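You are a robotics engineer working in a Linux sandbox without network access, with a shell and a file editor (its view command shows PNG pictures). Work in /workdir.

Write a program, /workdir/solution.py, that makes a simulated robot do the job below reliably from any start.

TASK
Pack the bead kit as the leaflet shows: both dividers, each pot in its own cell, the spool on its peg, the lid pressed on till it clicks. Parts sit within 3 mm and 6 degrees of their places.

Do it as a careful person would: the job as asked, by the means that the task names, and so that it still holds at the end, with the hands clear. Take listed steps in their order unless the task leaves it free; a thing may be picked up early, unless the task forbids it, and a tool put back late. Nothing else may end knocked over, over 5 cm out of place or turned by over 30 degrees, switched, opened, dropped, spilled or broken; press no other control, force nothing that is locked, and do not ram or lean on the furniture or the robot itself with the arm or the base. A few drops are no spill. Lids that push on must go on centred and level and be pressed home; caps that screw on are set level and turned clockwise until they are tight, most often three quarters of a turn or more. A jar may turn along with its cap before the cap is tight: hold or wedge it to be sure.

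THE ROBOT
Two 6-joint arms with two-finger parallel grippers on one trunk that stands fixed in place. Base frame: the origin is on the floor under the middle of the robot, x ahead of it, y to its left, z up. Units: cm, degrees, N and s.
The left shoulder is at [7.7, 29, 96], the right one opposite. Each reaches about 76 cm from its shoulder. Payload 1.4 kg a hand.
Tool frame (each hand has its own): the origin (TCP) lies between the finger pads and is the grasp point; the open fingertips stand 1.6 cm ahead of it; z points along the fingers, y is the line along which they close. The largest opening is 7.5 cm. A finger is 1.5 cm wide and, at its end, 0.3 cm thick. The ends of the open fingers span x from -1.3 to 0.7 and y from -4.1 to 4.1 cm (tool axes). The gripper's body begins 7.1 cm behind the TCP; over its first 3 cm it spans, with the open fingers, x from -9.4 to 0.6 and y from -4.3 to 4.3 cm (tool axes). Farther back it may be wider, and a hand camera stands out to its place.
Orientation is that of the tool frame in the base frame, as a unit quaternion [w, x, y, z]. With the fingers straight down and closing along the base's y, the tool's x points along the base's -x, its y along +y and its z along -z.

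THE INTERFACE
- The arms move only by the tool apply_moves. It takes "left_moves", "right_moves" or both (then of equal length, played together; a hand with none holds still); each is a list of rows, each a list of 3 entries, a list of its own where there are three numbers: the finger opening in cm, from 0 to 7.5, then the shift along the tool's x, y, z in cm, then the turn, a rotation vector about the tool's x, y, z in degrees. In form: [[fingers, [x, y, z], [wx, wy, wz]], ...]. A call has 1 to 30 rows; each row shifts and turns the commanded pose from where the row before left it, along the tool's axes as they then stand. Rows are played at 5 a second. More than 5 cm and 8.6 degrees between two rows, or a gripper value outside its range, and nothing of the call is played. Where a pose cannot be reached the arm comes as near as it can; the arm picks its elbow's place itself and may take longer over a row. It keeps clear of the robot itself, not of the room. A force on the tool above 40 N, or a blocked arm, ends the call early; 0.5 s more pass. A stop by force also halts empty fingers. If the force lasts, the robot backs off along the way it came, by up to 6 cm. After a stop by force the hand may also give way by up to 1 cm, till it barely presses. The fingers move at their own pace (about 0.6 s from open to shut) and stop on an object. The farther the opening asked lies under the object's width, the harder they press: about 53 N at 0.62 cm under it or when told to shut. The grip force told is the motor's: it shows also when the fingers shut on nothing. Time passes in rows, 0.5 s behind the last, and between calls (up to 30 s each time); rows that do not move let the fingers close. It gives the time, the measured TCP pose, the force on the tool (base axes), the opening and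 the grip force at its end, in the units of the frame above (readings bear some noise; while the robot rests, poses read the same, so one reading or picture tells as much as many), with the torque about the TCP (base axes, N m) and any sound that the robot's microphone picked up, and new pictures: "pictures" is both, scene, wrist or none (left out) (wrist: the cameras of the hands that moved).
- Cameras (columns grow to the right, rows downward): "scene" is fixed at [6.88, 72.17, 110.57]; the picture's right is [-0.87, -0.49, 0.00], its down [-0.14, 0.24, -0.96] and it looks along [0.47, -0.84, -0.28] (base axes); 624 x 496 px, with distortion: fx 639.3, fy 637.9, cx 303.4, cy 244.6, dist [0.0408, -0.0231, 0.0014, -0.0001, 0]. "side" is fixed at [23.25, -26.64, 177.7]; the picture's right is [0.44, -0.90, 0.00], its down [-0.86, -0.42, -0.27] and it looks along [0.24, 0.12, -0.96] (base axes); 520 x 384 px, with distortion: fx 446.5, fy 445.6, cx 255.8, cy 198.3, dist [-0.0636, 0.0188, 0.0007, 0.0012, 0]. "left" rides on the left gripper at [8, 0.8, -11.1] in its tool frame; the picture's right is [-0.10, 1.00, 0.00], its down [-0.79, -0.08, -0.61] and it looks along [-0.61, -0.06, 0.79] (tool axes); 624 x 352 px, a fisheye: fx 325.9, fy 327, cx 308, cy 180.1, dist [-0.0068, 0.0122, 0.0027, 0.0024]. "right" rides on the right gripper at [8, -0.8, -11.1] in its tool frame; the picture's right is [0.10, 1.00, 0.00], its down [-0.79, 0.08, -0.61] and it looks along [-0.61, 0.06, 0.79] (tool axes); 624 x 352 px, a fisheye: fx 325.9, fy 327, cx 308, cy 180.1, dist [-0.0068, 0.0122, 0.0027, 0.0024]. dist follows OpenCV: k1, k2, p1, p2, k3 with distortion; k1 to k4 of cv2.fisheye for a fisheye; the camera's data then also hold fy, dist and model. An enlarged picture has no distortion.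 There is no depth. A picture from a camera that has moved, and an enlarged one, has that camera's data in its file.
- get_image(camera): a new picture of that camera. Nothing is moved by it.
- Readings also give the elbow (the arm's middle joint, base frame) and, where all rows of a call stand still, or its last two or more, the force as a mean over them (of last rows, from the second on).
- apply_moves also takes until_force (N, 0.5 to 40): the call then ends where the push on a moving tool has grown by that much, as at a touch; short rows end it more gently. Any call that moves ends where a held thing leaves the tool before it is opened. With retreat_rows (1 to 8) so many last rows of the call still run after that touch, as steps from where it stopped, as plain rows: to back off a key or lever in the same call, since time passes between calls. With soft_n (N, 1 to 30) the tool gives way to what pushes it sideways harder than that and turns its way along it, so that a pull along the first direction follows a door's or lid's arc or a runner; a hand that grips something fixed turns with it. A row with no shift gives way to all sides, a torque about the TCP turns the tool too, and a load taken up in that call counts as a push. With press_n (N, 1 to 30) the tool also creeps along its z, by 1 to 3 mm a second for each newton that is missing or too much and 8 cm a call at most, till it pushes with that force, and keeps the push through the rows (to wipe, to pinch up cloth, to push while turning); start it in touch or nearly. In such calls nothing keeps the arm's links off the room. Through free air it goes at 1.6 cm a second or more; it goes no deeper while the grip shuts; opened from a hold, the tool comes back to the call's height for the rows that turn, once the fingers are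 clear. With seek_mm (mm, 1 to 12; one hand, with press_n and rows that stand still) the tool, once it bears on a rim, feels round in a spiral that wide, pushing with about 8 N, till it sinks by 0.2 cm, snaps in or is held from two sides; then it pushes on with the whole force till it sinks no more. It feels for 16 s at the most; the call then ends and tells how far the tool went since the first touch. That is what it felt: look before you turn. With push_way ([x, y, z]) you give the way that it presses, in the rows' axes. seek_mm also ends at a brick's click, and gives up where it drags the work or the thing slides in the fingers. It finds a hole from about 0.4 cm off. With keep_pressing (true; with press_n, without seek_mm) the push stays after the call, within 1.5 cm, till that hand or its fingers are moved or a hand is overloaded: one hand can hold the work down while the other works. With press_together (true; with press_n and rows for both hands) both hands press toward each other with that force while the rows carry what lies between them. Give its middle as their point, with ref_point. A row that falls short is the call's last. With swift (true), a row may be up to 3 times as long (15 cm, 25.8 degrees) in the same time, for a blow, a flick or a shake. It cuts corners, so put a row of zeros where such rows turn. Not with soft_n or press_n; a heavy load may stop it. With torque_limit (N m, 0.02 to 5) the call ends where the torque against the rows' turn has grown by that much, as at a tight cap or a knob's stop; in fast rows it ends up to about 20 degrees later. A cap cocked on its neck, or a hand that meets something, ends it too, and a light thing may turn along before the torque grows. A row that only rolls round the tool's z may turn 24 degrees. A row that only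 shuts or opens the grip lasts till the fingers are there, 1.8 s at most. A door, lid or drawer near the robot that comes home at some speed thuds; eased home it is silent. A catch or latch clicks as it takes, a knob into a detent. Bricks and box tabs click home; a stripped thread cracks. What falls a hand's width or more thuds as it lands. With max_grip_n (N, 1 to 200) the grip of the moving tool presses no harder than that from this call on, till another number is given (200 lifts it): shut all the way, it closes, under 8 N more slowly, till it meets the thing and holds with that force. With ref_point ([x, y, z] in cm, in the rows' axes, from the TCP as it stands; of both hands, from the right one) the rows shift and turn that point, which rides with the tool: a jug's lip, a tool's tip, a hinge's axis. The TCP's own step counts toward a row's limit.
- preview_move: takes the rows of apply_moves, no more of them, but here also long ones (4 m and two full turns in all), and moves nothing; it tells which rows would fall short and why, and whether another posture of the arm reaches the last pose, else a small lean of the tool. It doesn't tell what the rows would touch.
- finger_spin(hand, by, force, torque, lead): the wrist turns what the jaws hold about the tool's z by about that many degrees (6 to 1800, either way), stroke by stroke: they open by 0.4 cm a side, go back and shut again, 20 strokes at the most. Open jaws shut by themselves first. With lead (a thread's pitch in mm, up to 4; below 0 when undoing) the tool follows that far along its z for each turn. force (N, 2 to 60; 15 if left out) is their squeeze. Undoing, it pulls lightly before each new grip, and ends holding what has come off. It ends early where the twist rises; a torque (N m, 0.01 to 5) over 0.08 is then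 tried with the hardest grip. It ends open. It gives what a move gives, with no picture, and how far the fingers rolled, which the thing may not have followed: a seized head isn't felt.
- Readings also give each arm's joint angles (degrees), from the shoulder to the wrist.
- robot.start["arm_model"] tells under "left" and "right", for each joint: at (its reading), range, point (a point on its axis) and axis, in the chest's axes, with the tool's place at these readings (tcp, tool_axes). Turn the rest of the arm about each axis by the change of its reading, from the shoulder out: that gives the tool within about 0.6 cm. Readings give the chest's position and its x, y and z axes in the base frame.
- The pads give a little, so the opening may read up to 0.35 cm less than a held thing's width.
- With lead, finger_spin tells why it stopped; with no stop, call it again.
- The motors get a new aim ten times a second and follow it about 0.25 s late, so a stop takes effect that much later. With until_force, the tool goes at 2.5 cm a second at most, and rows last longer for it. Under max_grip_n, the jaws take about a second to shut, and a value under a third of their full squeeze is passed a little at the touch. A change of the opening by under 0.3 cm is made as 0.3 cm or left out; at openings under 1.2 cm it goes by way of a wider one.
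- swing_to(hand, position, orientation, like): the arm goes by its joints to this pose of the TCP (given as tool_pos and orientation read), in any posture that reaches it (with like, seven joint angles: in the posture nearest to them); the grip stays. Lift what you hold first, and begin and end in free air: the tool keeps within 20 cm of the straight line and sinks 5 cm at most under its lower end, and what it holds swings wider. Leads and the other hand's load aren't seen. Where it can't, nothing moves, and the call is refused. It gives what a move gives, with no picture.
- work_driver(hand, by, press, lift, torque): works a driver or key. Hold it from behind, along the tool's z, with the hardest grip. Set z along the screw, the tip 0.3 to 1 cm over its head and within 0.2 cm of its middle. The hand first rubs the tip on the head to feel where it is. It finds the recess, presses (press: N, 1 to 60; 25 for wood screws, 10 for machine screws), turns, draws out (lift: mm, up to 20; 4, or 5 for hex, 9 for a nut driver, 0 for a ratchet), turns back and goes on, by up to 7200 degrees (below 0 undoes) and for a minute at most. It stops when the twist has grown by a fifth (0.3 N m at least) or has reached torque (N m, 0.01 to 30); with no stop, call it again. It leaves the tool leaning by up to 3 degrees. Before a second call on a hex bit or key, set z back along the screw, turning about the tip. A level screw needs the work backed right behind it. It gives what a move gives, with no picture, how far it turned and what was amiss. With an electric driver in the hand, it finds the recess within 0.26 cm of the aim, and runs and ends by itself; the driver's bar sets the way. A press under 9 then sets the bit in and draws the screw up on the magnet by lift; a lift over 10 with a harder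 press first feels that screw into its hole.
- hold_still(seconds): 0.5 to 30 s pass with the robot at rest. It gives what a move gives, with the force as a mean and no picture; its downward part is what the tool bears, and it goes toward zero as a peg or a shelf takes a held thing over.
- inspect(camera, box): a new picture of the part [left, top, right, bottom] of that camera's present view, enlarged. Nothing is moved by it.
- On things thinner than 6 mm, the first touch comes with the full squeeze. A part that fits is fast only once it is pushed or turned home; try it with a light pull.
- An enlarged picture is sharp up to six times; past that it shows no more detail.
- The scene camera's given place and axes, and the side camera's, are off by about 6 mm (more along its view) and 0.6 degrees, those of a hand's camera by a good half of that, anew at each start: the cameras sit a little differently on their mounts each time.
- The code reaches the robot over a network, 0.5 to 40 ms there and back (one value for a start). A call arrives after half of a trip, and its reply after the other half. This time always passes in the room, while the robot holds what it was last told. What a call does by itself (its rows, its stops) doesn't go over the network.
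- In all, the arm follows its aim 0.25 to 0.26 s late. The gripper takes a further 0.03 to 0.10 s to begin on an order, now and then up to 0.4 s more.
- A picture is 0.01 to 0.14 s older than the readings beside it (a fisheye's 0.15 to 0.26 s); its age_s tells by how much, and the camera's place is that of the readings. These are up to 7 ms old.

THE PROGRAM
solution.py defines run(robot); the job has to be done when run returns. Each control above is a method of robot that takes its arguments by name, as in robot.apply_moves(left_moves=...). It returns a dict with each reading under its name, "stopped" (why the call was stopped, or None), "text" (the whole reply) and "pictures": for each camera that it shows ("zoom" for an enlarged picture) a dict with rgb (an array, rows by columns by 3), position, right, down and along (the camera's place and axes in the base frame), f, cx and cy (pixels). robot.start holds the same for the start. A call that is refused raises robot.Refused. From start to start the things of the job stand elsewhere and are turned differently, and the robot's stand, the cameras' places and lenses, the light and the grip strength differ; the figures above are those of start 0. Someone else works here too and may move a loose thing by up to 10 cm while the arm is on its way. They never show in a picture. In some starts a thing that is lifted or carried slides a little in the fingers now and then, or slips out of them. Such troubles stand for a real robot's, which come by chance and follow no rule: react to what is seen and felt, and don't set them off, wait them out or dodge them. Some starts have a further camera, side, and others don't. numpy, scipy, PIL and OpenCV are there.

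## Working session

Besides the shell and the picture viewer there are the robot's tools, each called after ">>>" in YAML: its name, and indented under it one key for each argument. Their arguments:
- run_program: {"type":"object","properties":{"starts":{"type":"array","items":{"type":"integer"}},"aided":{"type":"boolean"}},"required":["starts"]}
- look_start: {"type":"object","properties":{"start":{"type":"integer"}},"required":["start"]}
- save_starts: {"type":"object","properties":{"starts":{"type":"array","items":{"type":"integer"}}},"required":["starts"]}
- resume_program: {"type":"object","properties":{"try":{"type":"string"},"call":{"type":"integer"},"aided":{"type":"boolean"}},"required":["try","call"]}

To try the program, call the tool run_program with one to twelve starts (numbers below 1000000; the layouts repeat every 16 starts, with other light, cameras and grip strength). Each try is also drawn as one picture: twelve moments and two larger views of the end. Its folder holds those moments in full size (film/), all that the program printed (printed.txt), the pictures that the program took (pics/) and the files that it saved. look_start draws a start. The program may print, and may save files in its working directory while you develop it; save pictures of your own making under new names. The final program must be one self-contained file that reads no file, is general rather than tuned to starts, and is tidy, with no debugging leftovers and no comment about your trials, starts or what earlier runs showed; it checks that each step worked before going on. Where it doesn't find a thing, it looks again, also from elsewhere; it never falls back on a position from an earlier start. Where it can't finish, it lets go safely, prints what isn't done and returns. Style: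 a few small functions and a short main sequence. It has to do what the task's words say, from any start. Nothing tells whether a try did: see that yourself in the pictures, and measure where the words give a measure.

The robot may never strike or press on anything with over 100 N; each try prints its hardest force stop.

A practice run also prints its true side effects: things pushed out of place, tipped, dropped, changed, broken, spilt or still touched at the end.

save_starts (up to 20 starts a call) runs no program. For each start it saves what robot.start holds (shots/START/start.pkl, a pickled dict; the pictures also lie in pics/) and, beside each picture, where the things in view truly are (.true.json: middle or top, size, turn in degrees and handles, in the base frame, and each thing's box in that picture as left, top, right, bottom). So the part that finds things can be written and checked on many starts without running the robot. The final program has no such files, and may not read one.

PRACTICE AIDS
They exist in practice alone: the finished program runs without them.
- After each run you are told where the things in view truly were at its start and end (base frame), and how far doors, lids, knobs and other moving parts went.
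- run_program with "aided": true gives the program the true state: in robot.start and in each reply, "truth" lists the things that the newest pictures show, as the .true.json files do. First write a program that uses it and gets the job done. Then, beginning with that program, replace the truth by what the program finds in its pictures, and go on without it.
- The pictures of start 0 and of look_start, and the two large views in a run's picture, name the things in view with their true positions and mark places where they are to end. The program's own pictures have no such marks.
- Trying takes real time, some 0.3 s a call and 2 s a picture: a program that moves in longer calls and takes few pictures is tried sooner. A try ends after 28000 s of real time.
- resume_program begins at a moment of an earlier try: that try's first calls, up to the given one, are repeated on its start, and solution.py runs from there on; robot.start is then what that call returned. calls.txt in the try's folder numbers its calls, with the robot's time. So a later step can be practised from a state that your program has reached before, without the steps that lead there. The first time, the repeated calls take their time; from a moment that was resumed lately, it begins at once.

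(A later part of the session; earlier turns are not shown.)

```bash
cd /workdir && cat src/d_hand.py src/e_bench.py
```

```text
# ---------------------------------------------------------------- the hands

FINGERTIP = np.array([0.62, 0.17, 1.6])
PAD = pose(z=-1.05)  # the tool's pose, seen from where its pads bear
CARRY = TABLE + 13
LOOKOUT = [24, 0]  # where an idle hand waits, from its arm's base


class Hand(Arm):
    """An arm with its camera and what it holds."""

    def __init__(self, robot, side):
        super().__init__(robot, side)
        self.lens = robot.start['pictures'][side]
        camera = pose(*self.lens['position'])
        camera[:3, :3] = np.transpose([self.lens[axis] for axis in ('right', 'down', 'along')])
        self.mount = inv(self.pose) @ camera
        self.gains = white_balance(self.lens['rgb'])
        self.inward = -np.sign(self.base[1])
        self.held = self.hold = None  # the thing in the fingers and its pose in the tool frame

    @property
    def load(self):
        """The pose of the thing in the fingers."""
        return self.pose @ self.hold

    def look(self, points=None):
        """The camera's whole view, or an enlarged one of these points."""
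        camera = self.pose @ self.mount
        if points is None:
            return View(self.robot.get_image(camera=self.side)['pictures'][self.side], camera, self.gains)
        pixels, size = project(self.lens, place(inv(camera), points)), np.array(self.lens['rgb'].shape[1::-1])
        box = np.r_[np.clip(pixels.min(axis=0) - 6, 0, size - 40), np.clip(pixels.max(axis=0) + 6, 40, size)]
        reply = self.robot.inspect(camera=self.side, box=box.astype(int).tolist())
        return View(reply['pictures']['zoom'], camera, self.gains)

    def perch(self, radius, inward, height, pitch=0):
        """The pose within reach that is nearest to one given in polar terms about the arm's own base."""
        goal = pose(*self.base, rz=inward * self.inward) @ tool(radius, 0, TABLE + height, 0, pitch)
        return self.pose_at(self.solve(goal)[0])

    @property
    def lookout(self):
        """A pose out of the other hand's way, from which the camera watches the middle of the table."""
        x, y = self.base + LOOKOUT
        return self.pose_at(self.solve(tool(x, y, TABLE + 28, np.degrees(np.arctan2(-y, 42 - x)), 35))[0])

    def park(self):
        """Goes to the lookout, and opens if empty."""
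        goal, self.opening = self.lookout, 0 if self.held else 7.5
        if norm(gap(self.pose, goal) / [3, 3, 3, 15, 15, 15]) > 1 or self.width < self.opening - 0.5:
            self.travel(goal)

    def above(self, goal):
        """A pose at carrying height over a goal, nearer to the base if need be; None if there is none."""
        for back in (0, 2, 4):
            T = goal.copy()
            T[:3, 3] += place(pose(rz=self.bearing(T[:3, 3])), [-back, 0, max(0, CARRY - T[2, 3])])
            if self.reaches(T):
                return T

    def travel(self, goal):
        """Goes up, across and down to a pose."""
        away = gap(self.pose, goal)
        if norm(away[:2]) > 3 or norm(away[3:]) > 12:
            for T in (self.pose, goal):
                over = self.above(T)
                if T[2, 3] < CARRY - 1.5 and over is not None:
                    self.move(over)
        self.move(goal)

    def touch_down(self):
        """Sinks until something stops the hand."""
        for _ in range(5):
            if self.sink(0.8) < 0.3:
                return

    def let_go(self):
        """Opens the fingers a little and lifts them clear."""
        self.held = None
        self.grip(min(7.5, self.width + 1))
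        self.glide(lifted(self.pose, 2))
        self.move(lifted(self.pose, 3.5))

    def withdraw(self):
        """Rises from wherever it was stopped, with its load if it still has one."""
        self.grip(self.opening)
        if self.held and self.width < 0.1:
            self.held.pose, self.held.fallen, self.held = self.load, True, None
        if self.pose[2, 3] < CARRY - 3:
            if not self.held:
                self.let_go()
            self.move(lifted(self.pose, max(1, CARRY - self.pose[2, 3])))

    def effort(self, T, opening, obstacles):
        """How awkward a pose is with the fingers this far apart; inf if the hand can't take it."""
        if abs(wrap(yaw_of(T) + 180 - self.bearing(T[:3, 3]))) > 112:
            return np.inf
        q, miss = self.solve(T)
        fingers = place(T, [[x, side * (opening / 2 + 0.35), z] for side in (-1, 1)
                            for x, z in ((-0.7, 1.6), (0, 1.6), (0.7, 1.6), (-1.3, 0.5), (0, 0.5), (0.7, 0.5))])
        camera = place(T, self.mount[:3, 3] - [[0, 0, 0], [0, 0, 5]])
        if miss > 0.05 or camera[0, 2] < TABLE + 2.6:
            return np.inf
        room = min([2] + [min(*other.distance(fingers), *other.distance(camera) - 2.5) for other in obstacles])
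        joints = (max(0, 70 - q[ELBOW], q[ELBOW] - 130) / 10) ** 2 + max(0, q[3] - 74) / 4 + (q[5] / 75) ** 2
        to_other_hand = min(norm(place(T, [0, 0, -z])[:2] - (self.base + LOOKOUT) * [1, -1]) for z in (10, 20))
        trespass = max(0, self.inward * T[1, 3] - 14) + 4 * max(0, 16.5 - to_other_hand)
        return joints + trespass + 1.5 / max(room, 0.01) - 0.75

    def find_fingertips(self):
        """Corrects the camera's place on the hand by where it sees the two open fingertips."""
        self.grip(7.5)
        tips = (FINGERTIP + [0, self.width / 2, 0]) * [[1, -1, 1], [1, 1, 1]]
        view = self.look(place(self.pose, tips * [1, 1.3, 1]))
        dark, seen = np.uint8(view.colours == 0), []
        scale = view.lens['f'] / 14.5
        for pixel in view.pixels(place(self.pose, tips)):
            left, top = np.maximum(pixel - 1.4 * scale, 0).astype(int)
            window = dark[top:int(pixel[1] + 1.4 * scale), left:int(pixel[0] + 1.4 * scale)]
            parts = cv2.connectedComponents(cv2.morphologyEx(window, cv2.MORPH_OPEN, np.ones((3, 3))))[1]
            rows, columns = np.nonzero(parts == np.bincount(parts[-1], minlength=2)[1:].argmax() + 1)
            if len(rows) == 0 or rows.min() == 0:
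                return False
            seen.append([left + columns[rows < rows.min() + 0.15 * scale].mean(), top + rows.min()])
        fit = least_squares(lambda shift: np.ravel(project(view.lens, place(inv(pose(*shift) @ self.mount), tips))
                                                   - seen), np.zeros(3))
        if norm(fit.x) > 1.5 or norm(fit.fun) > 0.15 * scale:
            return False
        self.mount = pose(*fit.x) @ self.mount
        return True


# ---------------------------------------------------------------- knowing where things are

FAR = 79  # no arm reaches farther ahead


class Bench:
    """The two hands and what is known of the things on the table."""

    def __init__(self, robot):
        self.hands = [Hand(robot, 'left'), Hand(robot, 'right')]
        self.case, self.dividers, self.pots, self.spool, self.lid = make_kit()
        self.rack, self.clutter = Thing('rack', (16, 10, 1.2)), Thing('clutter', (60, 40, 5))
        self.packed = []
        self.table, self.corner, self.variation = TABLE, None, 0
        self.sightings = []  # for each place of the case: (hand, joint readings, its pose seen from the tool)

    @property
    def loose(self):
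        """The things that are still to be packed, in the leaflet's order."""
        return [thing for thing in (*self.dividers, *self.pots, self.spool, self.lid) if thing not in self.packed]

    def holder(self, thing):
        return next((hand for hand in self.hands if hand.held is thing), None)

    def other(self, hand):
        return self.hands[hand is self.hands[0]]

    def use(self, hand):
        self.other(hand).park()
        return hand

    def obstacles(self, thing):
        for other in self.packed:
            other.pose = self.case.pose @ other.seat
        things = *self.loose, *self.packed, self.case, self.rack, self.clutter
        return [other for other in things if other.name != thing.name]

    def in_fingers_way(self, thing):
        """What the fingers must avoid with this thing. Low things are held by their tops, clear of their holders."""
        return [other for other in self.obstacles(thing) if other in self.loose or thing.size[2] > RIM]

    def overview(self, hand):
        """Views of the table from above, from other places each time."""
        self.use(hand).opening, views, vary = 0, [], (self.variation + 1) % 3 - 1
        for radius, inward, height, pitch in ((34, 40, 30, 5), (36, 5, 32, 25), (24, -10, 28, 0)):
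            hand.travel(hand.perch(radius + 2 * vary, inward - 8 * vary, height, pitch))
            views.append(hand.look())
        return views

    def find(self, views, thing, *where, **options):
        T, score = search(views, thing, *where, **options)
        note('find', thing.name, six(T), score)
        if score < 0.2:
            raise Trouble(f'the {thing.name} is not to be seen')
        thing.pose = T

    def survey(self):
        """Finds the case and the loose things."""
        views = [view for hand in self.hands for view in self.overview(hand)]
        self.variation += 1
        if self.corner is None:
            self.find_bounds(views)
        case, (long, short) = self.case, self.dividers
        x, span = (FAR + self.corner[0]) / 2, (FAR - self.corner[0]) / 2 - 1
        self.find(views, case, (*case.pose[:2, 3], self.table), 20, yaw_of(case.pose) + np.arange(-87, 90, 3),
                  contents=self.packed)
        for thing in self.loose[::-1]:
            if self.holder(thing) or thing.fallen and thing in self.dividers:
                continue
            if thing is long:
                near = short.pose if long.pose is None else long.pose
                self.find(views, long, near[:3, 3], (7, 1.5), yaw_of(near) + np.arange(-6, 7, 3), taken=self.lid)
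            elif thing.round:
                self.find(views, thing, (x, -4, self.table), (span, 44))
                thing.foot = FLOOR * (case.distance(place(thing.pose, [0, 0, 1])) == 0)
            else:
                self.find(views, thing, (x, 8, self.table + thing.foot), (span, 42),
                          taken=case if thing is self.lid else None)
        if self.rack.pose is None:
            self.rack.pose = pose(*(long.pose + short.pose)[:2, 3] / 2, self.table, rz=yaw_of(short.pose))

    def find_bounds(self, views):
        """Finds where the bare table ends: at its front right corner, and at the clutter on its left."""
        xs, ys = np.arange(15, 55, 0.5), np.arange(-65, 65, 0.5)
        bare = evidence(views, WOOD, grid(xs, ys, self.table)) > 0
        front = xs[np.argmax(bare.mean(axis=0) > 0.35)]
        right, *_, left = ys[bare[:, abs(xs - front - 8) < 7].mean(axis=1) > 0.85]
        self.corner, self.clutter.pose = np.array([front, right]), pose(front + 30, left + 20, self.table)
        note('bounds', front, right, left)

    def calibrate(self):
        """Works out each arm's joint offsets from how its camera sees the case in several postures."""
        sightings = []
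        for hand in self.hands:
            self.use(hand).opening = 0
            for side in ((0, 28, 5), (55, 22, -5), (-55, 21, 20), None):
                hand.travel(viewpoint(hand, self.case.pose[:3, 3], *side) if side else hand.lookout)
                seen, support = self.spot_case(hand, range(0, 360, 180 if sightings else 90))
                note('calibrate', hand.side, six(seen), support)
                if support > 0.7:
                    sightings.append((hand, hand.q, inv(hand.pose) @ seen))
                    self.solve_offsets([*self.sightings, sightings])
        while len(sightings) > 5:
            misses = self.solve_offsets([*self.sightings, sightings])[-len(sightings):]
            if misses.max() < 6:
                self.sightings.append(sightings)
                return
            del sightings[misses.argmax()]
        self.variation += 1
        raise Trouble('the views of the case disagree')

    def spot_case(self, hand, turns):
        """The best fit of the case to a hand's view, about its last place and these turns from it, with its support."""
        case, whole, yaws = self.case, hand.look(), yaw_of(self.case.pose) + np.arange(-15, 16, 3)
        guesses = [search([whole], case, case.pose[:3, 3], 12, yaws + turn)[0] for turn in turns]
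        view = hand.look(np.vstack([case.around(guess, 2) for guess in guesses]))
        return max((refine([view], case, guess, (2, 2, 3, 6, 6, 8), 2) for guess in guesses), key=itemgetter(1))

    def solve_offsets(self, places):
        """Fits the joint offsets, the table's height and the case's places to the sightings. Gives each one's miss."""
        def misses(x):
            for k, hand in enumerate(self.hands):
                hand.correct(x[6 * k:6 * k + 6])
            found = [x[:12] / np.tile([0.8, 0.8, 1.2, 3, 1.8, 2.2], 2), x[12:13] / 0.4]
            for sightings, (dx, dy, turn) in zip(places, x[13:].reshape(-1, 3)):
                seen = [hand.pose_at(q) @ T for hand, q, T in sightings]
                self.case.pose = flat(seen[0], TABLE + x[12]) @ pose(dx, dy, rz=turn)
                found += [gap(T, self.case.pose) / [0.12, 0.12, 0.12, 0.3, 0.3, 0.2] for T in seen]
            return np.concatenate(found)

        start = np.r_[self.hands[0].offset, self.hands[1].offset, self.table - TABLE, np.zeros(3 * len(places))]
        x = least_squares(misses, start, loss='soft_l1', f_scale=2, max_nfev=15).x
        self.table = TABLE + x[12]
        note('offsets', x[:13], 'rms', np.sqrt(np.mean(misses(x)[13:] ** 2)), 'max', abs(misses(x)).max())
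        return abs(misses(x)[13:]).reshape(-1, 6).max(axis=1)

    def sight(self, hand, thing, span):
        """Measures a thing within span of its last place; True if it is there."""
        view = hand.look(thing.around(thing.pose, span) if span < 5 else None)
        yaws = yaw_of(thing.pose) + np.arange(-3 * span, 3 * span + 1, 1.5)
        guess, score = search([view], thing, (*thing.pose[:2, 3], self.table + thing.foot), span, yaws)
        if thing.round:
            guess = guess @ pose(rz=yaw_of(thing.pose))
        if thing in self.dividers:
            seen, support = refine([view], thing, guess, (2, 2, 0.05, 0.1, 0.1, 8), 0.5, (guess[2, 3] + 2.2, np.inf))
        else:
            seen, support = refine([view], thing, guess, (2, 2, 0.2, 0.3, 0.3, 8))
        note('sight', thing.name, six(seen), 'moved', gap(thing.pose, seen)[:3], 'score', score, 'support', support)
        there = score + support > 0.85 and all(seen[:2, 3] > self.corner + 0.5)
        if there:
            thing.pose = seen
        return there

    def watch(self, eye, points):
        """An enlarged view of the case and these points. A hand with a load says where the case is; an idle one
        has its camera placed to agree."""
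        case, guess = self.case, flat(self.case.pose, self.table)
        view = eye.look(np.vstack([case.around(guess, 0.8 if eye.held else 1.5), points]))
        slack = (1, 1, 0.15, 0.3, 0.3, 4) if eye.held else (1.5, 1.5, 1, 0.5, 0.5, 1)
        heights = (0, self.table + (2 if self.holder(self.lid) else 9))
        seen, support = refine([view], case, guess, slack, 1.2, heights)
        if support < 0.55:
            guess = search([view], case, guess[:3, 3], 5, yaw_of(guess) + np.arange(-9, 10, 3))[0]
            seen, support = max((seen, support), refine([view], case, guess, slack, 1.2, heights), key=itemgetter(1))
        note('  case', eye.side, gap(case.pose, seen), 'support', support)
        if support < 0.4:
            raise Trouble('the case is not where it was')
        if eye.held:
            case.pose = seen
        view.camera = case.pose @ inv(seen) @ view.camera
        return view

    def observe(self, hand):
        """Measures the case, and the thing that is held over it, from two sides. Gives the thing's pose in the case."""
        thing, other = hand.held, self.other(hand)
        points = thing.around(hand.load, 0.8)
        views = [self.watch(eye, points) for eye in ([other] if thing is self.lid else [hand, other])]
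        slack = (0.5, 0.5, 0.3, 0.3, 0.3, 0.01) if thing.round else (0.5, 0.05, 0.3, 0.03, 4, 0.15)
        if thing is self.lid:
            slack = (0.5, 0.3, 0.2, 0.3, 0.7, 0.4)
        seen, support = refine(views, thing, hand.load, slack, 0.7, (self.case.pose[2, 3] + 2.5, np.inf))
        note('SEEN', thing.name, offness(inv(self.case.pose) @ seen, thing), 'change', six(inv(hand.load) @ seen), 'support', support)
        if support < 0.3:
            raise Trouble(f'the {thing.name} is not where it was held')
        hand.hold = inv(hand.pose) @ seen
        return inv(self.case.pose) @ seen

    def check(self):
        """Looks at the round things in the case, or the last divider; what is off its place counts as loose again."""
        for hand in self.hands:
            hand.park()
        views = [self.watch(eye, self.case.around(lifted(self.case.pose, 2), 0)) for eye in self.hands]
        for thing in [thing for thing in self.packed if thing.round] or self.packed[-1:]:
            seat = self.case.pose @ thing.seat
            slack = (0.5, 0.5, 0.05, 0.1, 0.1, 0.01) if thing.round else (0.05, 0.05, 0.5, 0.03, 3, 0.15)
            thing.pose, support = refine(views, thing, seat, slack, 0.7, (seat[2, 3] + 2.1, np.inf))
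            note('CHECK', thing.name, six(inv(seat) @ thing.pose), support)
            if norm(gap(seat, thing.pose)[:3]) > 0.2 or support < 0.35:
                self.packed.remove(thing)
                thing.foot = thing.pose[2, 3] - self.table


def viewpoint(hand, target, turn, height, pitch):
    """A pose from which the hand's camera sees a point from about this side, height and slant."""
    for share in (1, 0.6, 0.3, 0):
        for slant in range(pitch, 50, 5):
            away = height / np.cos(np.radians(25 + slant))
            T = (pose(*target) @ tool(0, 0, 0, hand.bearing(target) + share * turn, slant)
                 @ pose(0.42 * away - 8, 0, 11.1 - 0.91 * away))
            if hand.effort(T, 0, []) < 4:
                return T
    raise Trouble(f'the {hand.side} hand finds no place to look from')
```

```bash
cd /workdir && cat src/f_move.py src/a_geom.py; cat build.sh release.sh
```

```text
# ---------------------------------------------------------------- moving things

EASY, AWKWARD = 10, 60  # bounds on the effort of taking a thing somewhere


def stretch(bench, T):
    """How far the left arm has to stretch for the dividers, and the right one for the lid, with the case at a pose."""
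    left, right = (norm(hand.base - place(T, [x, 0, 0])[:2]) for hand, x in zip(bench.hands, (3, 0)))
    return (max(0, left - 43) / 3) ** 2 + (max(0, right - 45) / 3) ** 2


def in_the_way(bench, thing, T):
    """What keeps a thing from standing at a pose; the clutter stands for the table's edges too."""
    length, width, _ = np.divide(thing.size, 2)
    covered = place(T, grid(np.linspace(-length, length, 9), np.linspace(-width, width, 5), 1).reshape(-1, 3))
    if (covered[:, :2] < bench.corner + 1).any():
        return [bench.clutter]
    others = [other for other in bench.obstacles(thing) if other not in bench.packed]
    return [other for other in others if other.distance(covered).min() < 2.5]


def table_points(bench):
    return [bench.corner + step for step in product(range(4, 26), range(5, 75))]


def free_spots(bench, thing, cost):
    """Free places on the table for a thing, the cheapest few for each of its headings, as (cost, pose) pairs."""
    points, spots = sorted(table_points(bench), key=cost), []
    for yaw in [0] if thing.round else range(0, 180, 30):
        chosen = []
        for point in points:
            T = pose(*point, bench.table, rz=yaw)
            if len(chosen) < 3 and all(norm(point - other) > 6 for other in chosen) and not in_the_way(bench, thing, T):
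                chosen.append(point)
                spots += [(cost(point), turned) for turned in thing.turned(T)]
    if not spots:
        raise Trouble(f'there is no room for the {thing.name}')
    return spots


def aside(hand, T, clearance):
    """A cost for places that favours those within easy reach of a hand, but clear of a pose."""
    return lambda point: max(0, clearance - norm(point - T[:2, 3])) + norm(point - hand.base - [34, 0]) / 20


def between(bench, takers):
    """A cost for places that favours those near the case which both hands can reach, the takers with ease."""
    return lambda point: norm(point - bench.case.pose[:2, 3]) / 10 + sum(
        (max(0, norm(point - hand.base) - (44 if hand in takers else 54)) / 3) ** 2 for hand in bench.hands)


def spread(thing, width):
    """How far the fingers open to take a thing; there is little room in the case, and beside a fallen divider."""
    if thing.round and thing.foot:
        return width + 1.2
    return min(7.5, width + (1.8 if thing.fallen and thing.size[2] < RIM else 3))


def alike(thing, T):
    """The poses in which a thing looks the same as at T, as (cost, pose) pairs."""
    return [(0, turned) for turned in thing.turned(T)]


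def easiest(hand, options, grasp, opening, obstacles):
    """Of the (cost, pose) options for a thing held with this grasp, the cheapest once the hand's effort is added."""
    return min(((cost + hand.effort(T @ grasp, opening, obstacles), T) for cost, T in options), key=itemgetter(0))


def plan(bench, hands, thing, targets, pitches, least):
    """The easiest way to take a thing to one of the targets, which are (cost, pose) pairs.

    Gives the hand, the thing's pose now, the target, its pose in the hand and the width held; or None.
    """
    obstacles, best = bench.in_fingers_way(thing), None
    for pitch, hand, (x, y, z, yaw, width) in product(pitches, hands, thing.grips):
        grasp, cost, poses = tool(x, y, z, yaw, pitch) @ PAD, pitch / 20 + 10 * (width > 6), []
        for options, opening in ((alike(thing, thing.pose), spread(thing, width)), (targets, width + 0.8)):
            if cost < least:
                effort, T = easiest(hand, options, grasp, opening, obstacles)
                cost, poses = cost + effort, poses + [T]
        if cost < least and not hand.held:
            best, least = (hand, *poses, inv(grasp), width), cost
    note('plan', thing.name, least, best and (best[0].side, six(best[2])[[0, 1, 5]], 'pitch', round(np.degrees(np.arccos(min(1, -best[3][2, 2]))))))
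    return best


def close_on(hand, thing, hold, width):
    """Goes onto a thing and shuts the fingers; backs off and gives False unless they meet its width."""
    grasp = thing.pose @ inv(hold)
    hand.settle(grasp @ pose(z=-2.7))
    for _ in range(3):
        hand.glide(grasp)
        if norm(gap(hand.pose, grasp)[:3]) < 0.35:
            break
    along, _, depth = (inv(hand.pose) @ grasp)[:3, 3]
    hand.grip(0)
    note('gripped', hand.width, six(inv(hand.pose) @ grasp), 'q', hand.q)
    if not max(0.1, width - 0.6) < hand.width < width + 0.6:
        hand.grip(spread(thing, width))
        hand.move(grasp @ pose(z=-5))
        return False
    hand.held, hand.hold, thing.fallen = thing, pose(along, 0, depth) @ hold, False
    return True


def pick_up(bench, thing, way):
    """Takes a thing in the planned way; False if it was not there."""
    hand, thing.pose, _, hold, width = way
    bench.use(hand).opening = spread(thing, width)
    expected = thing.pose
    steep, top = hold[2, 2] < -0.7, place(expected, [0, 0, thing.size[2]])
    hand.travel(expected @ inv(hold) @ pose(z=-5) if steep else viewpoint(hand, top, 0, 12, 30))
    if not bench.sight(hand, thing, 2.5):
        if not bench.sight(hand, thing, 12):
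            bench.survey()
        return False
    if norm(gap(expected, thing.pose)[:2]) > 2 or not hand.reaches(thing.pose @ inv(hold)):
        return False
    if not close_on(hand, thing, hold, width):
        return False
    hand.glide(lifted(hand.pose, 1.5))
    hand.move(lifted(hand.pose, 2.5))
    return True


def set_down(bench, hand, target):
    """Stands the held thing at a pose on the table."""
    thing, goal = hand.held, target @ inv(hand.hold)
    hand.travel(lifted(goal, 2.5))
    hand.glide(hand.raised(goal, 1))
    hand.touch_down()
    hand.relax()
    note('set down', gap(hand.pose, goal))
    thing.pose, thing.foot = flat(hand.load, bench.table), 0
    hand.let_go()


def take(bench, hands, thing, targets):
    """Picks a thing up so that it can be taken to one of the targets. Gives the hand and that target."""
    for _ in range(5):
        way = plan(bench, hands, thing, targets, (0, 10, 20, 30, 40, 50, 55, 60), AWKWARD)
        if way is None:
            break
        if pick_up(bench, thing, way):
            return way[0], way[2]
    raise Trouble(f'the {thing.name} could not be picked up')


def shift(bench, thing, targets):
    """Takes a thing to one of the targets on the table."""
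    set_down(bench, *take(bench, bench.hands, thing, targets))


def put_away(bench, hand):
    """Stands the held thing on the table, well clear of the case."""
    thing = hand.held
    spots = free_spots(bench, thing, aside(hand, bench.case.pose, 0 if thing is bench.case else 28))
    set_down(bench, hand, easiest(hand, spots, inv(hand.hold), hand.width + 1, bench.obstacles(thing))[1])


def leave(bench, hand, kept):
    """Takes a hand away from the work, empty unless it holds one of the things to be kept."""
    hand.withdraw()
    if hand.held and hand.held not in kept:
        put_away(bench, hand)
    hand.park()


def free_hands(bench):
    """A divider stays in the hand, as it can't stand on the table."""
    for hand in bench.hands:
        leave(bench, hand, bench.dividers)


def fetch(bench, thing, hands):
    """Picks a thing up for packing, by way of the table if it stands far off. Gives the hand."""
    least = AWKWARD if thing in bench.dividers else EASY
    for _ in range(6):
        way = plan(bench, hands, thing, alike(thing, bench.case.pose @ thing.seat), (0, 10, 20), least)
        if way is None and least == AWKWARD:
            break
        if way is None:
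            shift(bench, thing, free_spots(bench, thing, between(bench, hands)))
            least = AWKWARD
        elif pick_up(bench, thing, way):
            return way[0]
    raise Trouble(f'the {thing.name} could not be picked up')


def turn_case(bench, divider):
    """Stands the case within easy reach, with this divider's slots in line with the left arm."""
    case, hand, spots = bench.case, bench.hands[0], []
    slots = case.pose @ divider.seat
    if abs(wrap(yaw_of(slots) - hand.bearing(slots[:2, 3]), 180)) < 4 and stretch(bench, case.pose) < 8:
        return
    for point, half in product(table_points(bench), (0, 180)):
        T = flat(pose(*point, rz=hand.bearing(point) + half) @ inv(divider.seat), bench.table)
        if stretch(bench, T) < 14:
            things = in_the_way(bench, case, T)
            if all(thing.round for thing in things):
                spots.append((stretch(bench, T) + 2 * len(things), T, things))
    if not spots:
        raise Trouble('there is no room for the case')
    _, T, things = min(spots, key=itemgetter(0))
    note('case to', six(T), 'cost', _, [thing.name for thing in things])
    for thing in things:
        shift(bench, thing, free_spots(bench, thing, aside(bench.hands[1], T, 17)))
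    shift(bench, case, [(0, T)])
"""Packs the bead kit: long divider, short divider, four pots, spool, lid.

The arms first learn their own errors from how the hand cameras see the case. Each part is then picked up, held over
the case, steered in by what both hand cameras see, and checked.

Lengths are in cm and angles in degrees. A pose is a 4 x 4 matrix. A thing's own frame lies in the
middle of its underside; the case's x runs from the peg to the pots.
"""
from dataclasses import dataclass, replace
from itertools import product
from operator import itemgetter

import cv2
import numpy as np
from numpy.linalg import inv, norm
from scipy.optimize import least_squares


class Trouble(Exception):
    """A step did not work."""


# ---------------------------------------------------------------- geometry

def pose(x=0.0, y=0.0, z=0.0, rx=0.0, ry=0.0, rz=0.0):
    """The pose with this shift and rotation vector."""
    T = np.eye(4)
    T[:3, :3] = cv2.Rodrigues(np.radians([rx, ry, rz], dtype=float))[0]
    T[:3, 3] = x, y, z
    return T


def six(T):
    """Shift and rotation vector of a pose."""
    R = T[:3, :3]
    sine = np.array([R[2, 1] - R[1, 2], R[0, 2] - R[2, 0], R[1, 0] - R[0, 1]]) / 2
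    angle = np.arctan2(norm(sine), (np.trace(R) - 1) / 2)
    turn = sine * angle / max(norm(sine), 1e-12) if angle < 3 else cv2.Rodrigues(R.copy())[0].ravel()
    return np.r_[T[:3, 3], np.degrees(turn)]


def gap(T, goal):
    """Shift and turn, in base axes, from one pose to another."""
    return np.r_[goal[:3, 3] - T[:3, 3], six(goal @ inv(T))[3:]]


def place(T, points):
    return np.asarray(points) @ T[:3, :3].T + T[:3, 3]


def flat(T, height):
    """The pose set upright at this height."""
    return pose(T[0, 3], T[1, 3], height, rz=yaw_of(T))


def lifted(T, height):
    return pose(z=height) @ T


def yaw_of(T):
    return np.degrees(np.arctan2(T[1, 0], T[0, 0]))


def wrap(angle, period=360):
    return (angle + period / 2) % period - period / 2


def tool(x, y, z, yaw, pitch=0.0):
    """A tool pose with level jaws: the fingers point down, and by pitch toward the heading yaw."""
    return pose(x, y, z, rz=yaw) @ pose(ry=180 - pitch)


def grid(xs, ys, z):
    return np.stack(np.broadcast_arrays(xs, ys[:, None], z), axis=-1)


def prism(length, width, bottom, top, radius=0.01, x=0.0):
    """Corner points of an upright box with rounded sides; a cylinder if the radius is half the width."""
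    count = 3 + int(4 * radius)
    angle = np.radians(np.concatenate([np.linspace(a, a + 90, count) for a in (0, 90, 180, 270)]))
    corner = np.repeat([[1, 1], [-1, 1], [-1, -1], [1, -1]], count, axis=0)
    xy = corner * [length / 2 - radius, width / 2 - radius] + radius * np.c_[np.cos(angle), np.sin(angle)]
    return np.vstack([np.c_[xy + [x, 0], np.full(len(xy), z)] for z in (bottom, top)])
#!/bin/sh
cd /workdir; cat src/*.py $1 dev/debug.py > solution.py; python3 -m py_compile solution.py
#!/bin/sh
cd /workdir; cat src/*.py | grep -vE "^ *note\(" > solution.py; python3 -m py_compile solution.py
```

```bash
cd /workdir && cat src/b_vision.py src/c_arm.py
```

```text
# ---------------------------------------------------------------- the kit

TABLE, FLOOR, RIM = 74.0, 0.4, 3.0  # the heights of the table, and of the case's floor and rim above it
WOOD_RGB = (180, 150, 105)
SEEN, WOOD, PURPLE, PALE, GREEN, TEAL, PINK, YELLOW, BLUE, ORANGE, VIOLET = (1 << bit for bit in range(11))
PLASTIC, CONTENTS = PURPLE | PALE, GREEN | TEAL | PINK | YELLOW | BLUE | ORANGE
COLOURS = [  # the ranges of hue, saturation and brightness
    (WOOD, 20, 48, 0.27, 0.66, 55, 999), (PALE, 0, 360, 0, 0.26, 90, 999),
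    (PURPLE, 254, 300, 0.14, 1, 55, 999), (PURPLE, -60, 16, 0.14, 0.36, 70, 160),
    (PURPLE, -106, 12, 0.26, 0.45, 40, 80), (VIOLET, 254, 290, 0.28, 1, 100, 999),
    (GREEN, 70, 142, 0.25, 1, 55, 999), (TEAL, 150, 188, 0.4, 1, 45, 999),
    (PINK, -26, -2, 0.47, 1, 60, 999), (PINK, -32, 2, 0.3, 1, 180, 999),
    (YELLOW, 31, 66, 0.63, 1, 60, 999), (YELLOW, 42, 66, 0.52, 1, 180, 999),
    (BLUE, 194, 236, 0.48, 1, 50, 999), (BLUE, 190, 218, 0.22, 1, 50, 999),
    (ORANGE, 5, 29, 0.62, 1, 60, 999), (ORANGE, 14, 29, 0.5, 1, 190, 999)]
GLARE = [  # the ranges of hue and saturation where the picture is overexposed
    (WOOD, 28, 62, 0.14, 0.48), (PALE, 0, 360, 0, 0.18), (PURPLE, 254, 303, 0.04, 1), (VIOLET, 254, 290, 0.25, 1),
    (GREEN, 70, 142, 0.25, 1), (PINK, -62, 2, 0.16, 1), (YELLOW, 45, 66, 0.41, 1), (BLUE, 178, 225, 0.2, 1),
    (ORANGE, 10, 48, 0.47, 1)]


@dataclass(eq=False)
class Thing:
    name: str
    size: tuple  # length, width, height
    faces: list = ()  # for the search: (colours, length, width, height) of level faces; round if as long as wide
    shapes: list = ()  # for the fit: (own colours, background colours, corner points) of convex parts
    grips: list = ()  # where the finger pads may take it: (x, y, z, yaw, width)
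    seat: np.ndarray = None  # its pose in the case
    pose: np.ndarray = None  # where it was last seen
    foot: float = 0.0  # how high above the table it stands
    period: int = 180  # the least turn after which it looks the same
    fallen: bool = False

    @property
    def round(self):
        return self.size[0] == self.size[1]

    def turned(self, T):
        """The poses in which it looks the same as at T."""
        return [T @ pose(rz=turn) for turn in range(0, 360, 15 if self.round else self.period)]

    def around(self, T, margin):
        """The corners of its box at a pose, with a margin on the sides."""
        length, width, height = np.add(self.size, [2 * margin, 2 * margin, 0])
        return place(T, prism(length, width, 0, height, width / 2 if self.round else 0.01))

    def distance(self, points):
        """How far points are from its box."""
        length, width, height = np.divide(self.size, 2)
        x, y, z = abs(place(inv(self.pose), points) - [0, 0, height]).T
        beyond = [np.hypot(x, y) - length, z - height] if self.round else [x - length, y - width, z - height]
        return norm(np.maximum(beyond, 0), axis=0)


def divider(name, length, colour, yaw, off_centre):
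    body = np.vstack([prism(length, 0.3, 0.23, 2.4), prism(length - 0.4, 0.12, 0, 0)])
    return Thing(name, (length, 0.3, 2.4), [(colour, length, 0.3, 2.3)],
                 [(colour, SEEN, body), (colour, SEEN, prism(length, 0.3, 2.4, 2.4))],
                 [(off_centre, 0, 1.85, 0, 0.3)], pose(3, 0, FLOOR, rz=yaw), foot=0.6)


def pot(name, colour, x, y):
    cap = np.vstack([prism(3.78, 3.78, 3.28, 4.1, 1.89), prism(3.58, 3.58, 4.2, 4.2, 1.79)])
    return Thing(name, (3.8, 3.8, 4.2), [(colour, 3.8, 3.8, 4.2), (colour, 3.8, 3.8, 3.4)], [(colour, SEEN, cap)],
                 [(0, 0, 3.85, 0, 3.8)], pose(3 + 2.57 * x, 2.22 * y, FLOOR))


def make_kit():
    case = Thing('case', (16.6, 9.4, RIM), [(PURPLE | CONTENTS, 16.6, 9.4, z) for z in (0.1, RIM)],
                 [(PURPLE, WOOD, np.vstack([prism(16.6, 9.4, 0.2, 2.9, 0.3), prism(16.2, 9, 0, RIM, 0.2)])),
                  (PLASTIC, PLASTIC, prism(0.3, 8.2, 2.8, 2.8, x=-2.15)),
                  (PLASTIC, PLASTIC, prism(16.54, 9.34, 2.97, 2.97, 0.27))],
                 [(0, y, 2.2, yaw, 0.3) for y in (-4.55, 4.55) for yaw in (0, 180)]
                 + [(-2.15, y, 2, yaw, 0.3) for y in (-2.2, 2.2) for yaw in (90, 270)], period=360)
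    dividers = [divider('long divider', 9.9, PALE, 0, 0), divider('short divider', 8.7, GREEN, 90, 1.9)]
    pots = [pot('pink pot', PINK, -1, 1), pot('yellow pot', YELLOW, 1, 1),
            pot('blue pot', BLUE, -1, -1), pot('orange pot', ORANGE, 1, -1)]
    spool = Thing('spool', (4.6, 4.6, 4), [(PALE, 4.6, 4.6, 4), (TEAL | PALE, 4.4, 4.4, 2), (TEAL, 4.4, 4.4, 0.4)],
                  [(PALE, SEEN, prism(4.6, 4.6, 3.78, 4, 2.3)), (PALE | TEAL, SEEN, prism(4.6, 4.6, 0, 4, 2.3))],
                  [(0, 0, 3.7, 0, 4.6)], pose(-5.15, 0, FLOOR))
    lid = Thing('lid', (17.2, 10, 5.4), [(PLASTIC, 17.2, 10, 0.4), (PLASTIC, 17.2, 10, 3), (PURPLE, 6.2, 1.25, 5.1)],
                [(PLASTIC, WOOD, np.vstack([prism(17.2, 10, 0, 0.85), prism(17, 9.8, 3, 3)])),
                 (PURPLE, SEEN, prism(6.2, 1.25, 4.55, 5.35, 0.15)),
                 (SEEN, SEEN, prism(17.2, 10, 0, 0)), (SEEN, SEEN, prism(17.2, 10, 0.85, 0.85))],
                [(0, 0, 4.7, 0, 1.25), (0, 0, 4.7, 90, 6.2)], pose(z=2.3))
    return case, dividers, pots, spool, lid


# ---------------------------------------------------------------- pictures

def classify(rgb, ranges):
    """The colours that each pixel may show."""
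    hsv = cv2.cvtColor(rgb, cv2.COLOR_RGB2HSV)
    colours = np.full(rgb.shape[:2], SEEN, np.uint16)
    for colour, first, last, *bounds in ranges:
        match = (hsv[..., 0] - first) % 360 < last - first
        for channel, low, high in zip((1, 2), bounds[::2], bounds[1::2]):
            match &= (hsv[..., channel] >= low) & (hsv[..., channel] <= high)
        colours[match] |= colour
    return colours


def white_balance(rgb):
    """The gains that give the table top its standard colour; its blue is the last to be overexposed."""
    wood = rgb[classify(np.float32(rgb), [(WOOD, 17, 61, 0.2, 0.67, 70, 999)]) > SEEN]
    tint = np.median(wood[wood.max(axis=1) < 250], axis=0)
    return np.float32(WOOD_RGB / tint * tint[2] / np.median(wood[:, 2]))


def project(lens, points):
    """Pixels of points that are given in the camera's frame."""
    off_axis = norm(points[..., :2], axis=-1, keepdims=True) + 1e-9
    angle = np.arctan2(off_axis, points[..., 2:])
    if lens.get('model') == 'fisheye':
        radius = angle * np.polyval([*lens['dist'][::-1], 1], angle ** 2)
    else:
        radius = np.tan(np.minimum(angle, 1.55))
    return points[..., :2] / off_axis * radius * [lens['f'], lens.get('fy', lens['f'])] + [lens['cx'], lens['cy']]


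class View:
    """A picture, the colours that each pixel may show (none on the dark hands), and the pose of its camera."""

    def __init__(self, picture, camera, gains):
        self.lens, self.camera = picture, camera
        raw = cv2.GaussianBlur(np.float32(picture['rgb']), (0, 0), 0.7)
        self.rgb = raw * gains
        self.colours = np.where(raw.max(axis=2) < 252, classify(self.rgb, COLOURS), classify(raw, GLARE))
        value, chroma = self.rgb.max(axis=2), np.ptp(self.rgb, axis=2)
        self.colours[(value < 85) & (chroma < np.maximum(0.35 * value, 20)) & (self.colours & (PURPLE | BLUE) == 0)] = 0

    def pixels(self, points):
        return project(self.lens, place(inv(self.camera), points))

    def scale(self, T):
        """Pixels to a centimetre at a pose."""
        return self.lens['f'] / norm(T[:3, 3] - self.camera[:3, 3])

    def shows(self, pixels, colours):
        return cv2.remap(self.colours, np.float32(pixels), None, cv2.INTER_NEAREST) & colours > 0


def evidence(views, colours, points):
    """A map of a level plane: 1 where it shows these colours, -1 where it doesn't, -0.5 where it is hidden."""
    hits, seen = (sum(view.shows(view.pixels(points), bits) for view in views) for bits in (colours, SEEN))
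    return np.float32(np.where(seen, 2 * hits / np.maximum(seen, 1) - 1, -0.5))


def template(length, width, T, cell):
    """Weights that favour a face at a pose and count against what lies around it."""
    count = int((np.hypot(length, width) / 2 + norm(T[:2, 3]) + 1.5) / cell)
    steps = cell * np.arange(-count, count + 1)
    x, y, _ = np.moveaxis(place(inv(T), grid(steps, steps, 0)), -1, 0)
    beyond = np.hypot(x, y) - length / 2 if length == width else np.maximum(abs(x) - length / 2, abs(y) - width / 2)
    inside, border = beyond < 0.05, (beyond > 0.2) & (beyond < 1.2)
    return np.float32(inside / inside.sum() - border / border.sum()) / 2


def search(views, thing, centre, span, yaws=range(0, 180, 3), taken=None, contents=()):
    """The likeliest upright pose of a thing within span of a point and off a taken place, and its score from 0 to 1."""
    cell, border = 0.2, thing.size[0] / 2 + 2
    xs, ys = (c + np.arange(-s - border, s + border, cell) for c, s in zip(centre, np.broadcast_to(span, 2)))
    faces = [(np.eye(4), *face) for face in thing.faces]
    faces += [(part.seat, *part.faces[0]) for part in contents if part.round]
    maps = [(evidence(views, colours, grid(xs, ys, centre[2] + T[2, 3] + height)), size, T)
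            for T, colours, *size, height in faces]
    best, cut = (None, -1.0), int(border / cell)
    free = 1 if taken is None else taken.distance(grid(xs, ys, centre[2])).T > 1 + thing.size[1] / 4
    for yaw in [0] if thing.round else yaws:
        scores = np.mean([cv2.filter2D(picture, -1, template(*size, pose(rz=yaw) @ T, cell))
                          for picture, size, T in maps], axis=0)
        _, score, _, (column, row) = cv2.minMaxLoc((scores * free)[cut:-cut, cut:-cut])
        if score > best[1]:
            best = pose(xs[column + cut], ys[row + cut], centre[2], rz=yaw), score
    return best


def outline(view, T, corners):
    """Points along the outline of a convex part, with their outward directions in the picture."""
    pixels = view.pixels(place(T, corners))
    hull = cv2.convexHull(np.float32(pixels), returnPoints=False).ravel()
    points, normals = [], []
    for a, b in zip(hull, np.roll(hull, -1)):
        dx, dy = pixels[b] - pixels[a]
        count = int(min(150, np.hypot(dx, dy) / 4 + 0.8))
        points += [corners[a] + (k + 0.5) / count * (corners[b] - corners[a]) for k in range(count)]
        normals += [np.array([dy, -dx]) / (np.hypot(dx, dy) + 1e-9)] * count
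    return np.array(points), np.array(normals)


def find_edges(view, pixels, normals, reach, own, background):
    """How far out along each normal the own colours end (nan: nowhere); before the same colour, a lit face."""
    steps = np.arange(-reach - 4, reach + 4.1, 0.5)
    lines = np.float32(pixels[:, None] + normals[:, None] * steps[:, None])
    rgb = cv2.remap(view.rgb, lines, None, cv2.INTER_LINEAR)
    change, inside, outside = rgb[:, 7:-9] - rgb[:, 9:-7], view.shows(lines, own), view.shows(lines, background)
    if own == background:
        contrast = change.mean(axis=-1)
    else:
        contrast, outside = norm(change, axis=-1), outside & ~inside
    score = contrast * (inside[:, 3:-13] & inside[:, 5:-11] & outside[:, 12:-4] & outside[:, 16:])
    rows, best = np.arange(len(pixels))[:, None], score.argmax(axis=1)[:, None]
    near = np.clip(best + np.arange(-2, 3), 0, score.shape[1] - 1)
    weight = contrast[rows, near] - contrast[rows, near].min(axis=1, keepdims=True) + 1e-6
    return np.where(score.max(axis=1) > 3, (weight * steps[8:-8][near]).sum(axis=1) / weight.sum(axis=1), np.nan)


def edges_near(view, thing, T, reach, heights):
    """Points of the thing's outline, their outward directions, the edges that the picture has near them,
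    and how many points are in plain view."""
    found = []
    for own, background, corners in thing.shapes:
        if own != background or reach < 0.3:
            points, normals = outline(view, T, corners)
            pixels = view.pixels(place(T, points))
            out = find_edges(view, pixels, normals, reach * view.scale(T), own, background)
            plain = view.shows(pixels[:, None] + normals[:, None] * [[-2], [4]], own | background).all(axis=1)
            found.append((points, normals, pixels + normals * out[:, None], plain))
    points, normals, edges, plain = map(np.concatenate, zip(*found))
    useful = np.digitize(place(T, points)[:, 2], heights) == 1
    good = useful & np.isfinite(edges[:, 0])
    return points[good], normals[good], edges[good], np.sum(useful & plain | good)


def refine(views, thing, guess, slack, reach=0.8, heights=(0, np.inf)):
    """Fits the thing's outlines between two heights to the pictures, within slack (six numbers, own axes) of a guess.

    Returns the pose and the share of the visible outline that the pictures bear out.
    """
    def misses(shift):
        T = guess @ pose(*shift)
        return np.concatenate([((view.pixels(place(T, points)) - edges) * normals).sum(axis=1) / view.scale(guess)
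                               for view, (points, normals, edges, _) in zip(views, found)]) / (reach / 3)

    shift = np.zeros(6)
    for reach in np.geomspace(reach, max(0.06, 2 / views[0].scale(guess)), 9):
        found = [edges_near(view, thing, guess @ pose(*shift), reach, heights) for view in views]
        if len(misses(shift)) < 12:
            return guess, 0.0
        for _ in range(3):
            miss = misses(shift)
            slope = np.transpose([(misses(shift + step) - miss) / 0.01 for step in 0.01 * np.eye(6)])
            weighted = slope.T * 30 * len(views) / len(miss) / (1 + miss ** 2)
            shift = shift - np.linalg.solve(weighted @ slope + np.diag(1 / np.square(slack)),
                                            weighted @ miss + shift / np.square(slack))
    return guess @ pose(*shift), np.sum(abs(misses(shift)) < 2) / max(40, sum(count for *_, count in found))


# ---------------------------------------------------------------- the arms

JOINTS = [0, 1, 3, 4, 5, 6]
SHOULDER, ELBOW, WRIST = 1, 2, slice(3, 6)
BREAKAWAY = np.array([0.6, 1.1, 1.0, 0.8, 0.7, 0.7])  # the lead that frees each joint from its friction
DRAG = np.array([0.3, 0.95, 0.5, 0.55, 0.6, 0.45])  # how far each joint trails while it moves
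STIFFNESS = np.array([140, 140, 140, 35, 17.5, 17.5])  # N cm for a degree
HOME = np.array([0, 10, 97, 73, 90, 0])  # in this posture the joints' offsets turn the tool but don't shift it
SHAKE = [2, -1.7, 1.4, -1.2, 1, -0.85, 0.7, -0.55, 0.4, -0.25, 0]


class Arm:
    """Moves one arm by its joints. Poses are true poses: the joint readings plus their offsets."""

    def __init__(self, robot, side):
        model, chest = robot.start['arm_model'][side], robot.start['chest position']
        self.robot, self.side = robot, side
        self.at, self.axes = np.array(model['at'])[JOINTS], np.array(model['axis'])[JOINTS]
        self.axes /= norm(self.axes, axis=1, keepdims=True)
        self.pivots = np.array(model['point'])[JOINTS] + chest
        self.limits = (np.array(model['range'])[JOINTS] + [0.5, -0.5]).T
        self.low, self.high = self.limits + [[2.5], [-2.5]]
        self.low[ELBOW] = 24
        self.rest = pose(*np.add(model['tcp'], chest))
        self.rest[:3, :3] = cv2.Rodrigues(cv2.Rodrigues(np.array(model['tool_axes']).T)[0])[0]
        self.sag, self.opening, self.heard = np.zeros(6), 7.5, ''
        self.correct(np.zeros(6))
        self.read(robot.start)
        self.halt()

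    def halt(self):
        self.aim, self.commanded = self.q.copy(), self.chain(self.q)[0]

    def chain(self, q, tip=np.eye(4)):
        """The pose of the tool, or of a tip on it, at these joint angles, and how a degree of each moves it."""
        T, axes, pivots = np.eye(4), [], []
        for axis, pivot, angle in zip(self.axes, self.pivots, q - self.at):
            axes.append(T[:3, :3] @ axis)
            pivots.append(place(T, pivot))
            turn = pose(0, 0, 0, *axis * angle)
            turn[:3, 3] = pivot - turn[:3, :3] @ pivot
            T = T @ turn
        T = T @ self.rest @ tip
        return T, np.vstack([np.radians(np.cross(axes, T[:3, 3] - pivots)).T, np.transpose(axes)])

    def correct(self, offset):
        self.offset, self.shift = offset, pose(*gap(self.chain(HOME + offset)[0], self.chain(HOME)[0])[:3])
        self.base = place(self.shift, self.pivots[0])[:2]

    def true_chain(self, q, tip=np.eye(4)):
        T, slope = self.chain(q + self.offset, tip)
        return self.shift @ T, slope

    def pose_at(self, q):
        return self.true_chain(q)[0]

    @property
    def pose(self):
        return self.pose_at(self.q)

    def bearing(self, point):
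        return np.degrees(np.arctan2(point[1] - self.base[1], point[0] - self.base[0]))

    def solve(self, goal, q=None):
        """The joint readings that come nearest to a pose, and how far they stay from it."""
        if q is None:
            q = np.array([self.axes[0, 2] * self.bearing(goal[:3, 3]), 40, 80, 50, 90, 0])
        weight = np.array([1, 1, 1, 0.35, 0.35, 0.35])
        for _ in range(14):
            T, slope = self.true_chain(q)
            miss, slope = weight * gap(T, goal), weight[:, None] * slope
            if norm(miss) < 0.005:
                break
            slope *= np.where(slope.T @ miss > 0, q < self.high, q > self.low)
            step = np.linalg.solve(slope.T @ slope + 1e-4 * np.eye(6), slope.T @ miss)
            q = np.clip(q + step * min(1, 30 / abs(step).max()), self.low, self.high)
        return q, norm(miss)

    def reaches(self, *goals):
        return all(self.solve(goal)[1] < 0.05 for goal in goals)

    def read(self, reply):
        """Takes in a reply; the tool's pose sharpens the rounded joint readings."""
        q = np.array(reply[self.side + '_joint angles'])[JOINTS]
        w, *v = reply[self.side + '_orientation']
        read = pose(*reply[self.side + '_tool_pos'], *np.multiply(v, 2 * np.degrees(np.arctan2(norm(v), w)) / norm(v)))
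        T, slope = self.chain(q)
        sure = np.array([100, 100, 100, 25, 25, 25])
        self.q = q + np.linalg.lstsq(np.vstack([slope * sure[:, None], 30 * np.eye(6)]),
                                     np.r_[gap(T, read) * sure, np.zeros(6)], rcond=None)[0]
        self.width = reply[self.side + '_gripper_width']
        self.heard += str(reply.get('heard') or '')

    def rows_to(self, aim):
        step = six(inv(self.commanded) @ self.chain(aim)[0]).round(2).reshape(2, 3)
        if max(norm(step, axis=1) / [4.5, 8]) > 1:
            return self.rows_to((self.aim + aim) / 2) + self.rows_to(aim)
        self.aim, self.commanded = aim, self.commanded @ pose(*step.ravel())
        return [[self.opening, *step.tolist()]]

    def play(self, aims):
        """Sends the motors through these joint angles, a row for each. Readings of idle joints are averaged."""
        old, alone = self.q, np.all(np.equal(aims, self.aim) | np.isclose(aims, self.q + self.sag), axis=0)
        rows = [row for aim in np.clip(aims, *self.limits) for row in self.rows_to(aim)]
        for first in range(0, len(rows), 30):
            reply = self.robot.apply_moves(**{self.side + '_moves': rows[first:first + 30]}, pictures='none')
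            self.read(reply)
            if reply['stopped'] or 'out of reach' in reply['text']:
                self.halt()
                raise Trouble(reply['stopped'] or f'the {self.side} arm fell short')
        self.q = np.where(alone & (abs(self.q - old) < 0.4), (2 * old + self.q) / 3, self.q)

    def line(self, start, goal, pace):
        """The aims that take the tool from some joint angles straight to a pose, starting and ending gently."""
        end, miss = self.solve(goal)
        if miss > 3:
            raise Trouble(f'a pose is beyond the {self.side} arm')
        a, b = self.pose_at(start)[:3, 3], self.pose_at(end)[:3, 3]
        count = int(max(norm(b - a) / pace, abs(end - start).sum() / 9, abs(end - start).max() / 4.5)) + 2
        aims = []
        for share in np.cumsum(np.r_[0.5, np.ones(count - 2), 0.5]) / (count - 1):
            q = start + share * (end - start)
            T = self.pose_at(q)
            T[:3, 3] = a + share * (b - a)
            straight, miss = self.solve(T, q)
            aims.append((straight if miss < 0.05 else q) + self.sag)
        return aims

    def move(self, goal, pace=2.5):
        aims = self.line(self.aim - self.sag, goal, pace)
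        self.play(aims + aims[-1:])

    def glide(self, goal, pace=0.6):
        """A short straight move in which each joint is led by as much as its friction holds it back."""
        aims = self.line(self.q, goal, pace)
        lead = DRAG * np.clip((aims[-1] - self.sag - self.q) / 0.4, -1, 1)
        self.play([aim + lead for aim in aims + aims[-1:]])

    def settle(self, goal, pace=1.5):
        """Goes to a pose and ends with a dying shake, which frees the joints from their friction."""
        aims = self.line(self.aim - self.sag, goal, pace)
        self.play(aims + [aims[-1] + size * BREAKAWAY * [1, 1, -1, 1, 1, 1] for size in SHAKE])
        self.sag += 0.6 * np.clip(self.aim - self.q, -2, 2) - 0.6 * self.sag

    def raised(self, goal, height):
        """The pose from which the shoulder alone lowers the tool by height to a pose."""
        q = self.solve(goal)[0]
        q[SHOULDER] += height / self.true_chain(q)[1][2, SHOULDER]
        return self.pose_at(q)

    def sink(self, depth):
        """Lowers the tool by the shoulder alone, while friction locks the other joints. Gives how far it sank."""
        before, slope = self.true_chain(self.q)
        turn, aims = max(0.55, abs(depth / slope[2, SHOULDER])), np.tile(self.aim, (6, 1))
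        leads = DRAG[SHOULDER] + turn * np.array([0.25, 0.5, 0.75, 1, 1, 1])
        aims[:, SHOULDER] = (self.q + self.sag)[SHOULDER] + np.sign(depth) * leads
        self.play(list(aims))
        return before[2, 3] - self.pose[2, 3]

    def push(self, force):
        """Bears straight down with this force, by leading each joint as far as it gives under the load."""
        lead = -force * np.degrees(self.true_chain(self.q)[1][2]) / STIFFNESS
        goal = self.q + self.sag + lead
        self.play([*np.linspace(self.aim, goal, 6)[1:], goal, goal])

    def relax(self):
        self.play([self.q + self.sag])

    def grip(self, opening):
        self.opening = opening
        self.play([self.aim] * 2)

    def wrist_miss(self, goal, tip):
        """The turns of the wrist joints after which the shoulder alone would take the tip to a place and heading."""
        q, joints, parts = self.q.copy(), [1, 3, 4, 5], [0, 1, 2, 5]
        for _ in range(3):
            T, slope = self.true_chain(q, tip)
            q[joints] += np.linalg.solve(slope[parts][:, joints], gap(T, goal)[parts])
        return (q - self.q)[WRIST]

    def tap_wrist(self, turns, within):
        """Turns the wrist joints by small angles, in taps that just overcome their friction."""
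        goal, strength, rest = self.q[WRIST] + turns, np.full(3, 0.75), self.q + self.sag
        for _ in range(12):
            before, rest, tap = self.q[WRIST], rest.copy(), np.zeros(6)
            need = (goal - before) * (abs(goal - before) > within)
            if not need.any():
                return
            rest[WRIST] = np.where(need, goal + self.sag[WRIST], rest[WRIST])
            tap[WRIST] = np.sign(need) * strength + 0.8 * need
            self.play([rest + tap, rest, rest])
            share = (self.q[WRIST] - before) / np.where(need, need, np.inf)
            strength += (need != 0) * (0.2 * (share < 0.3) - 0.15 * (share > 1.5))
```

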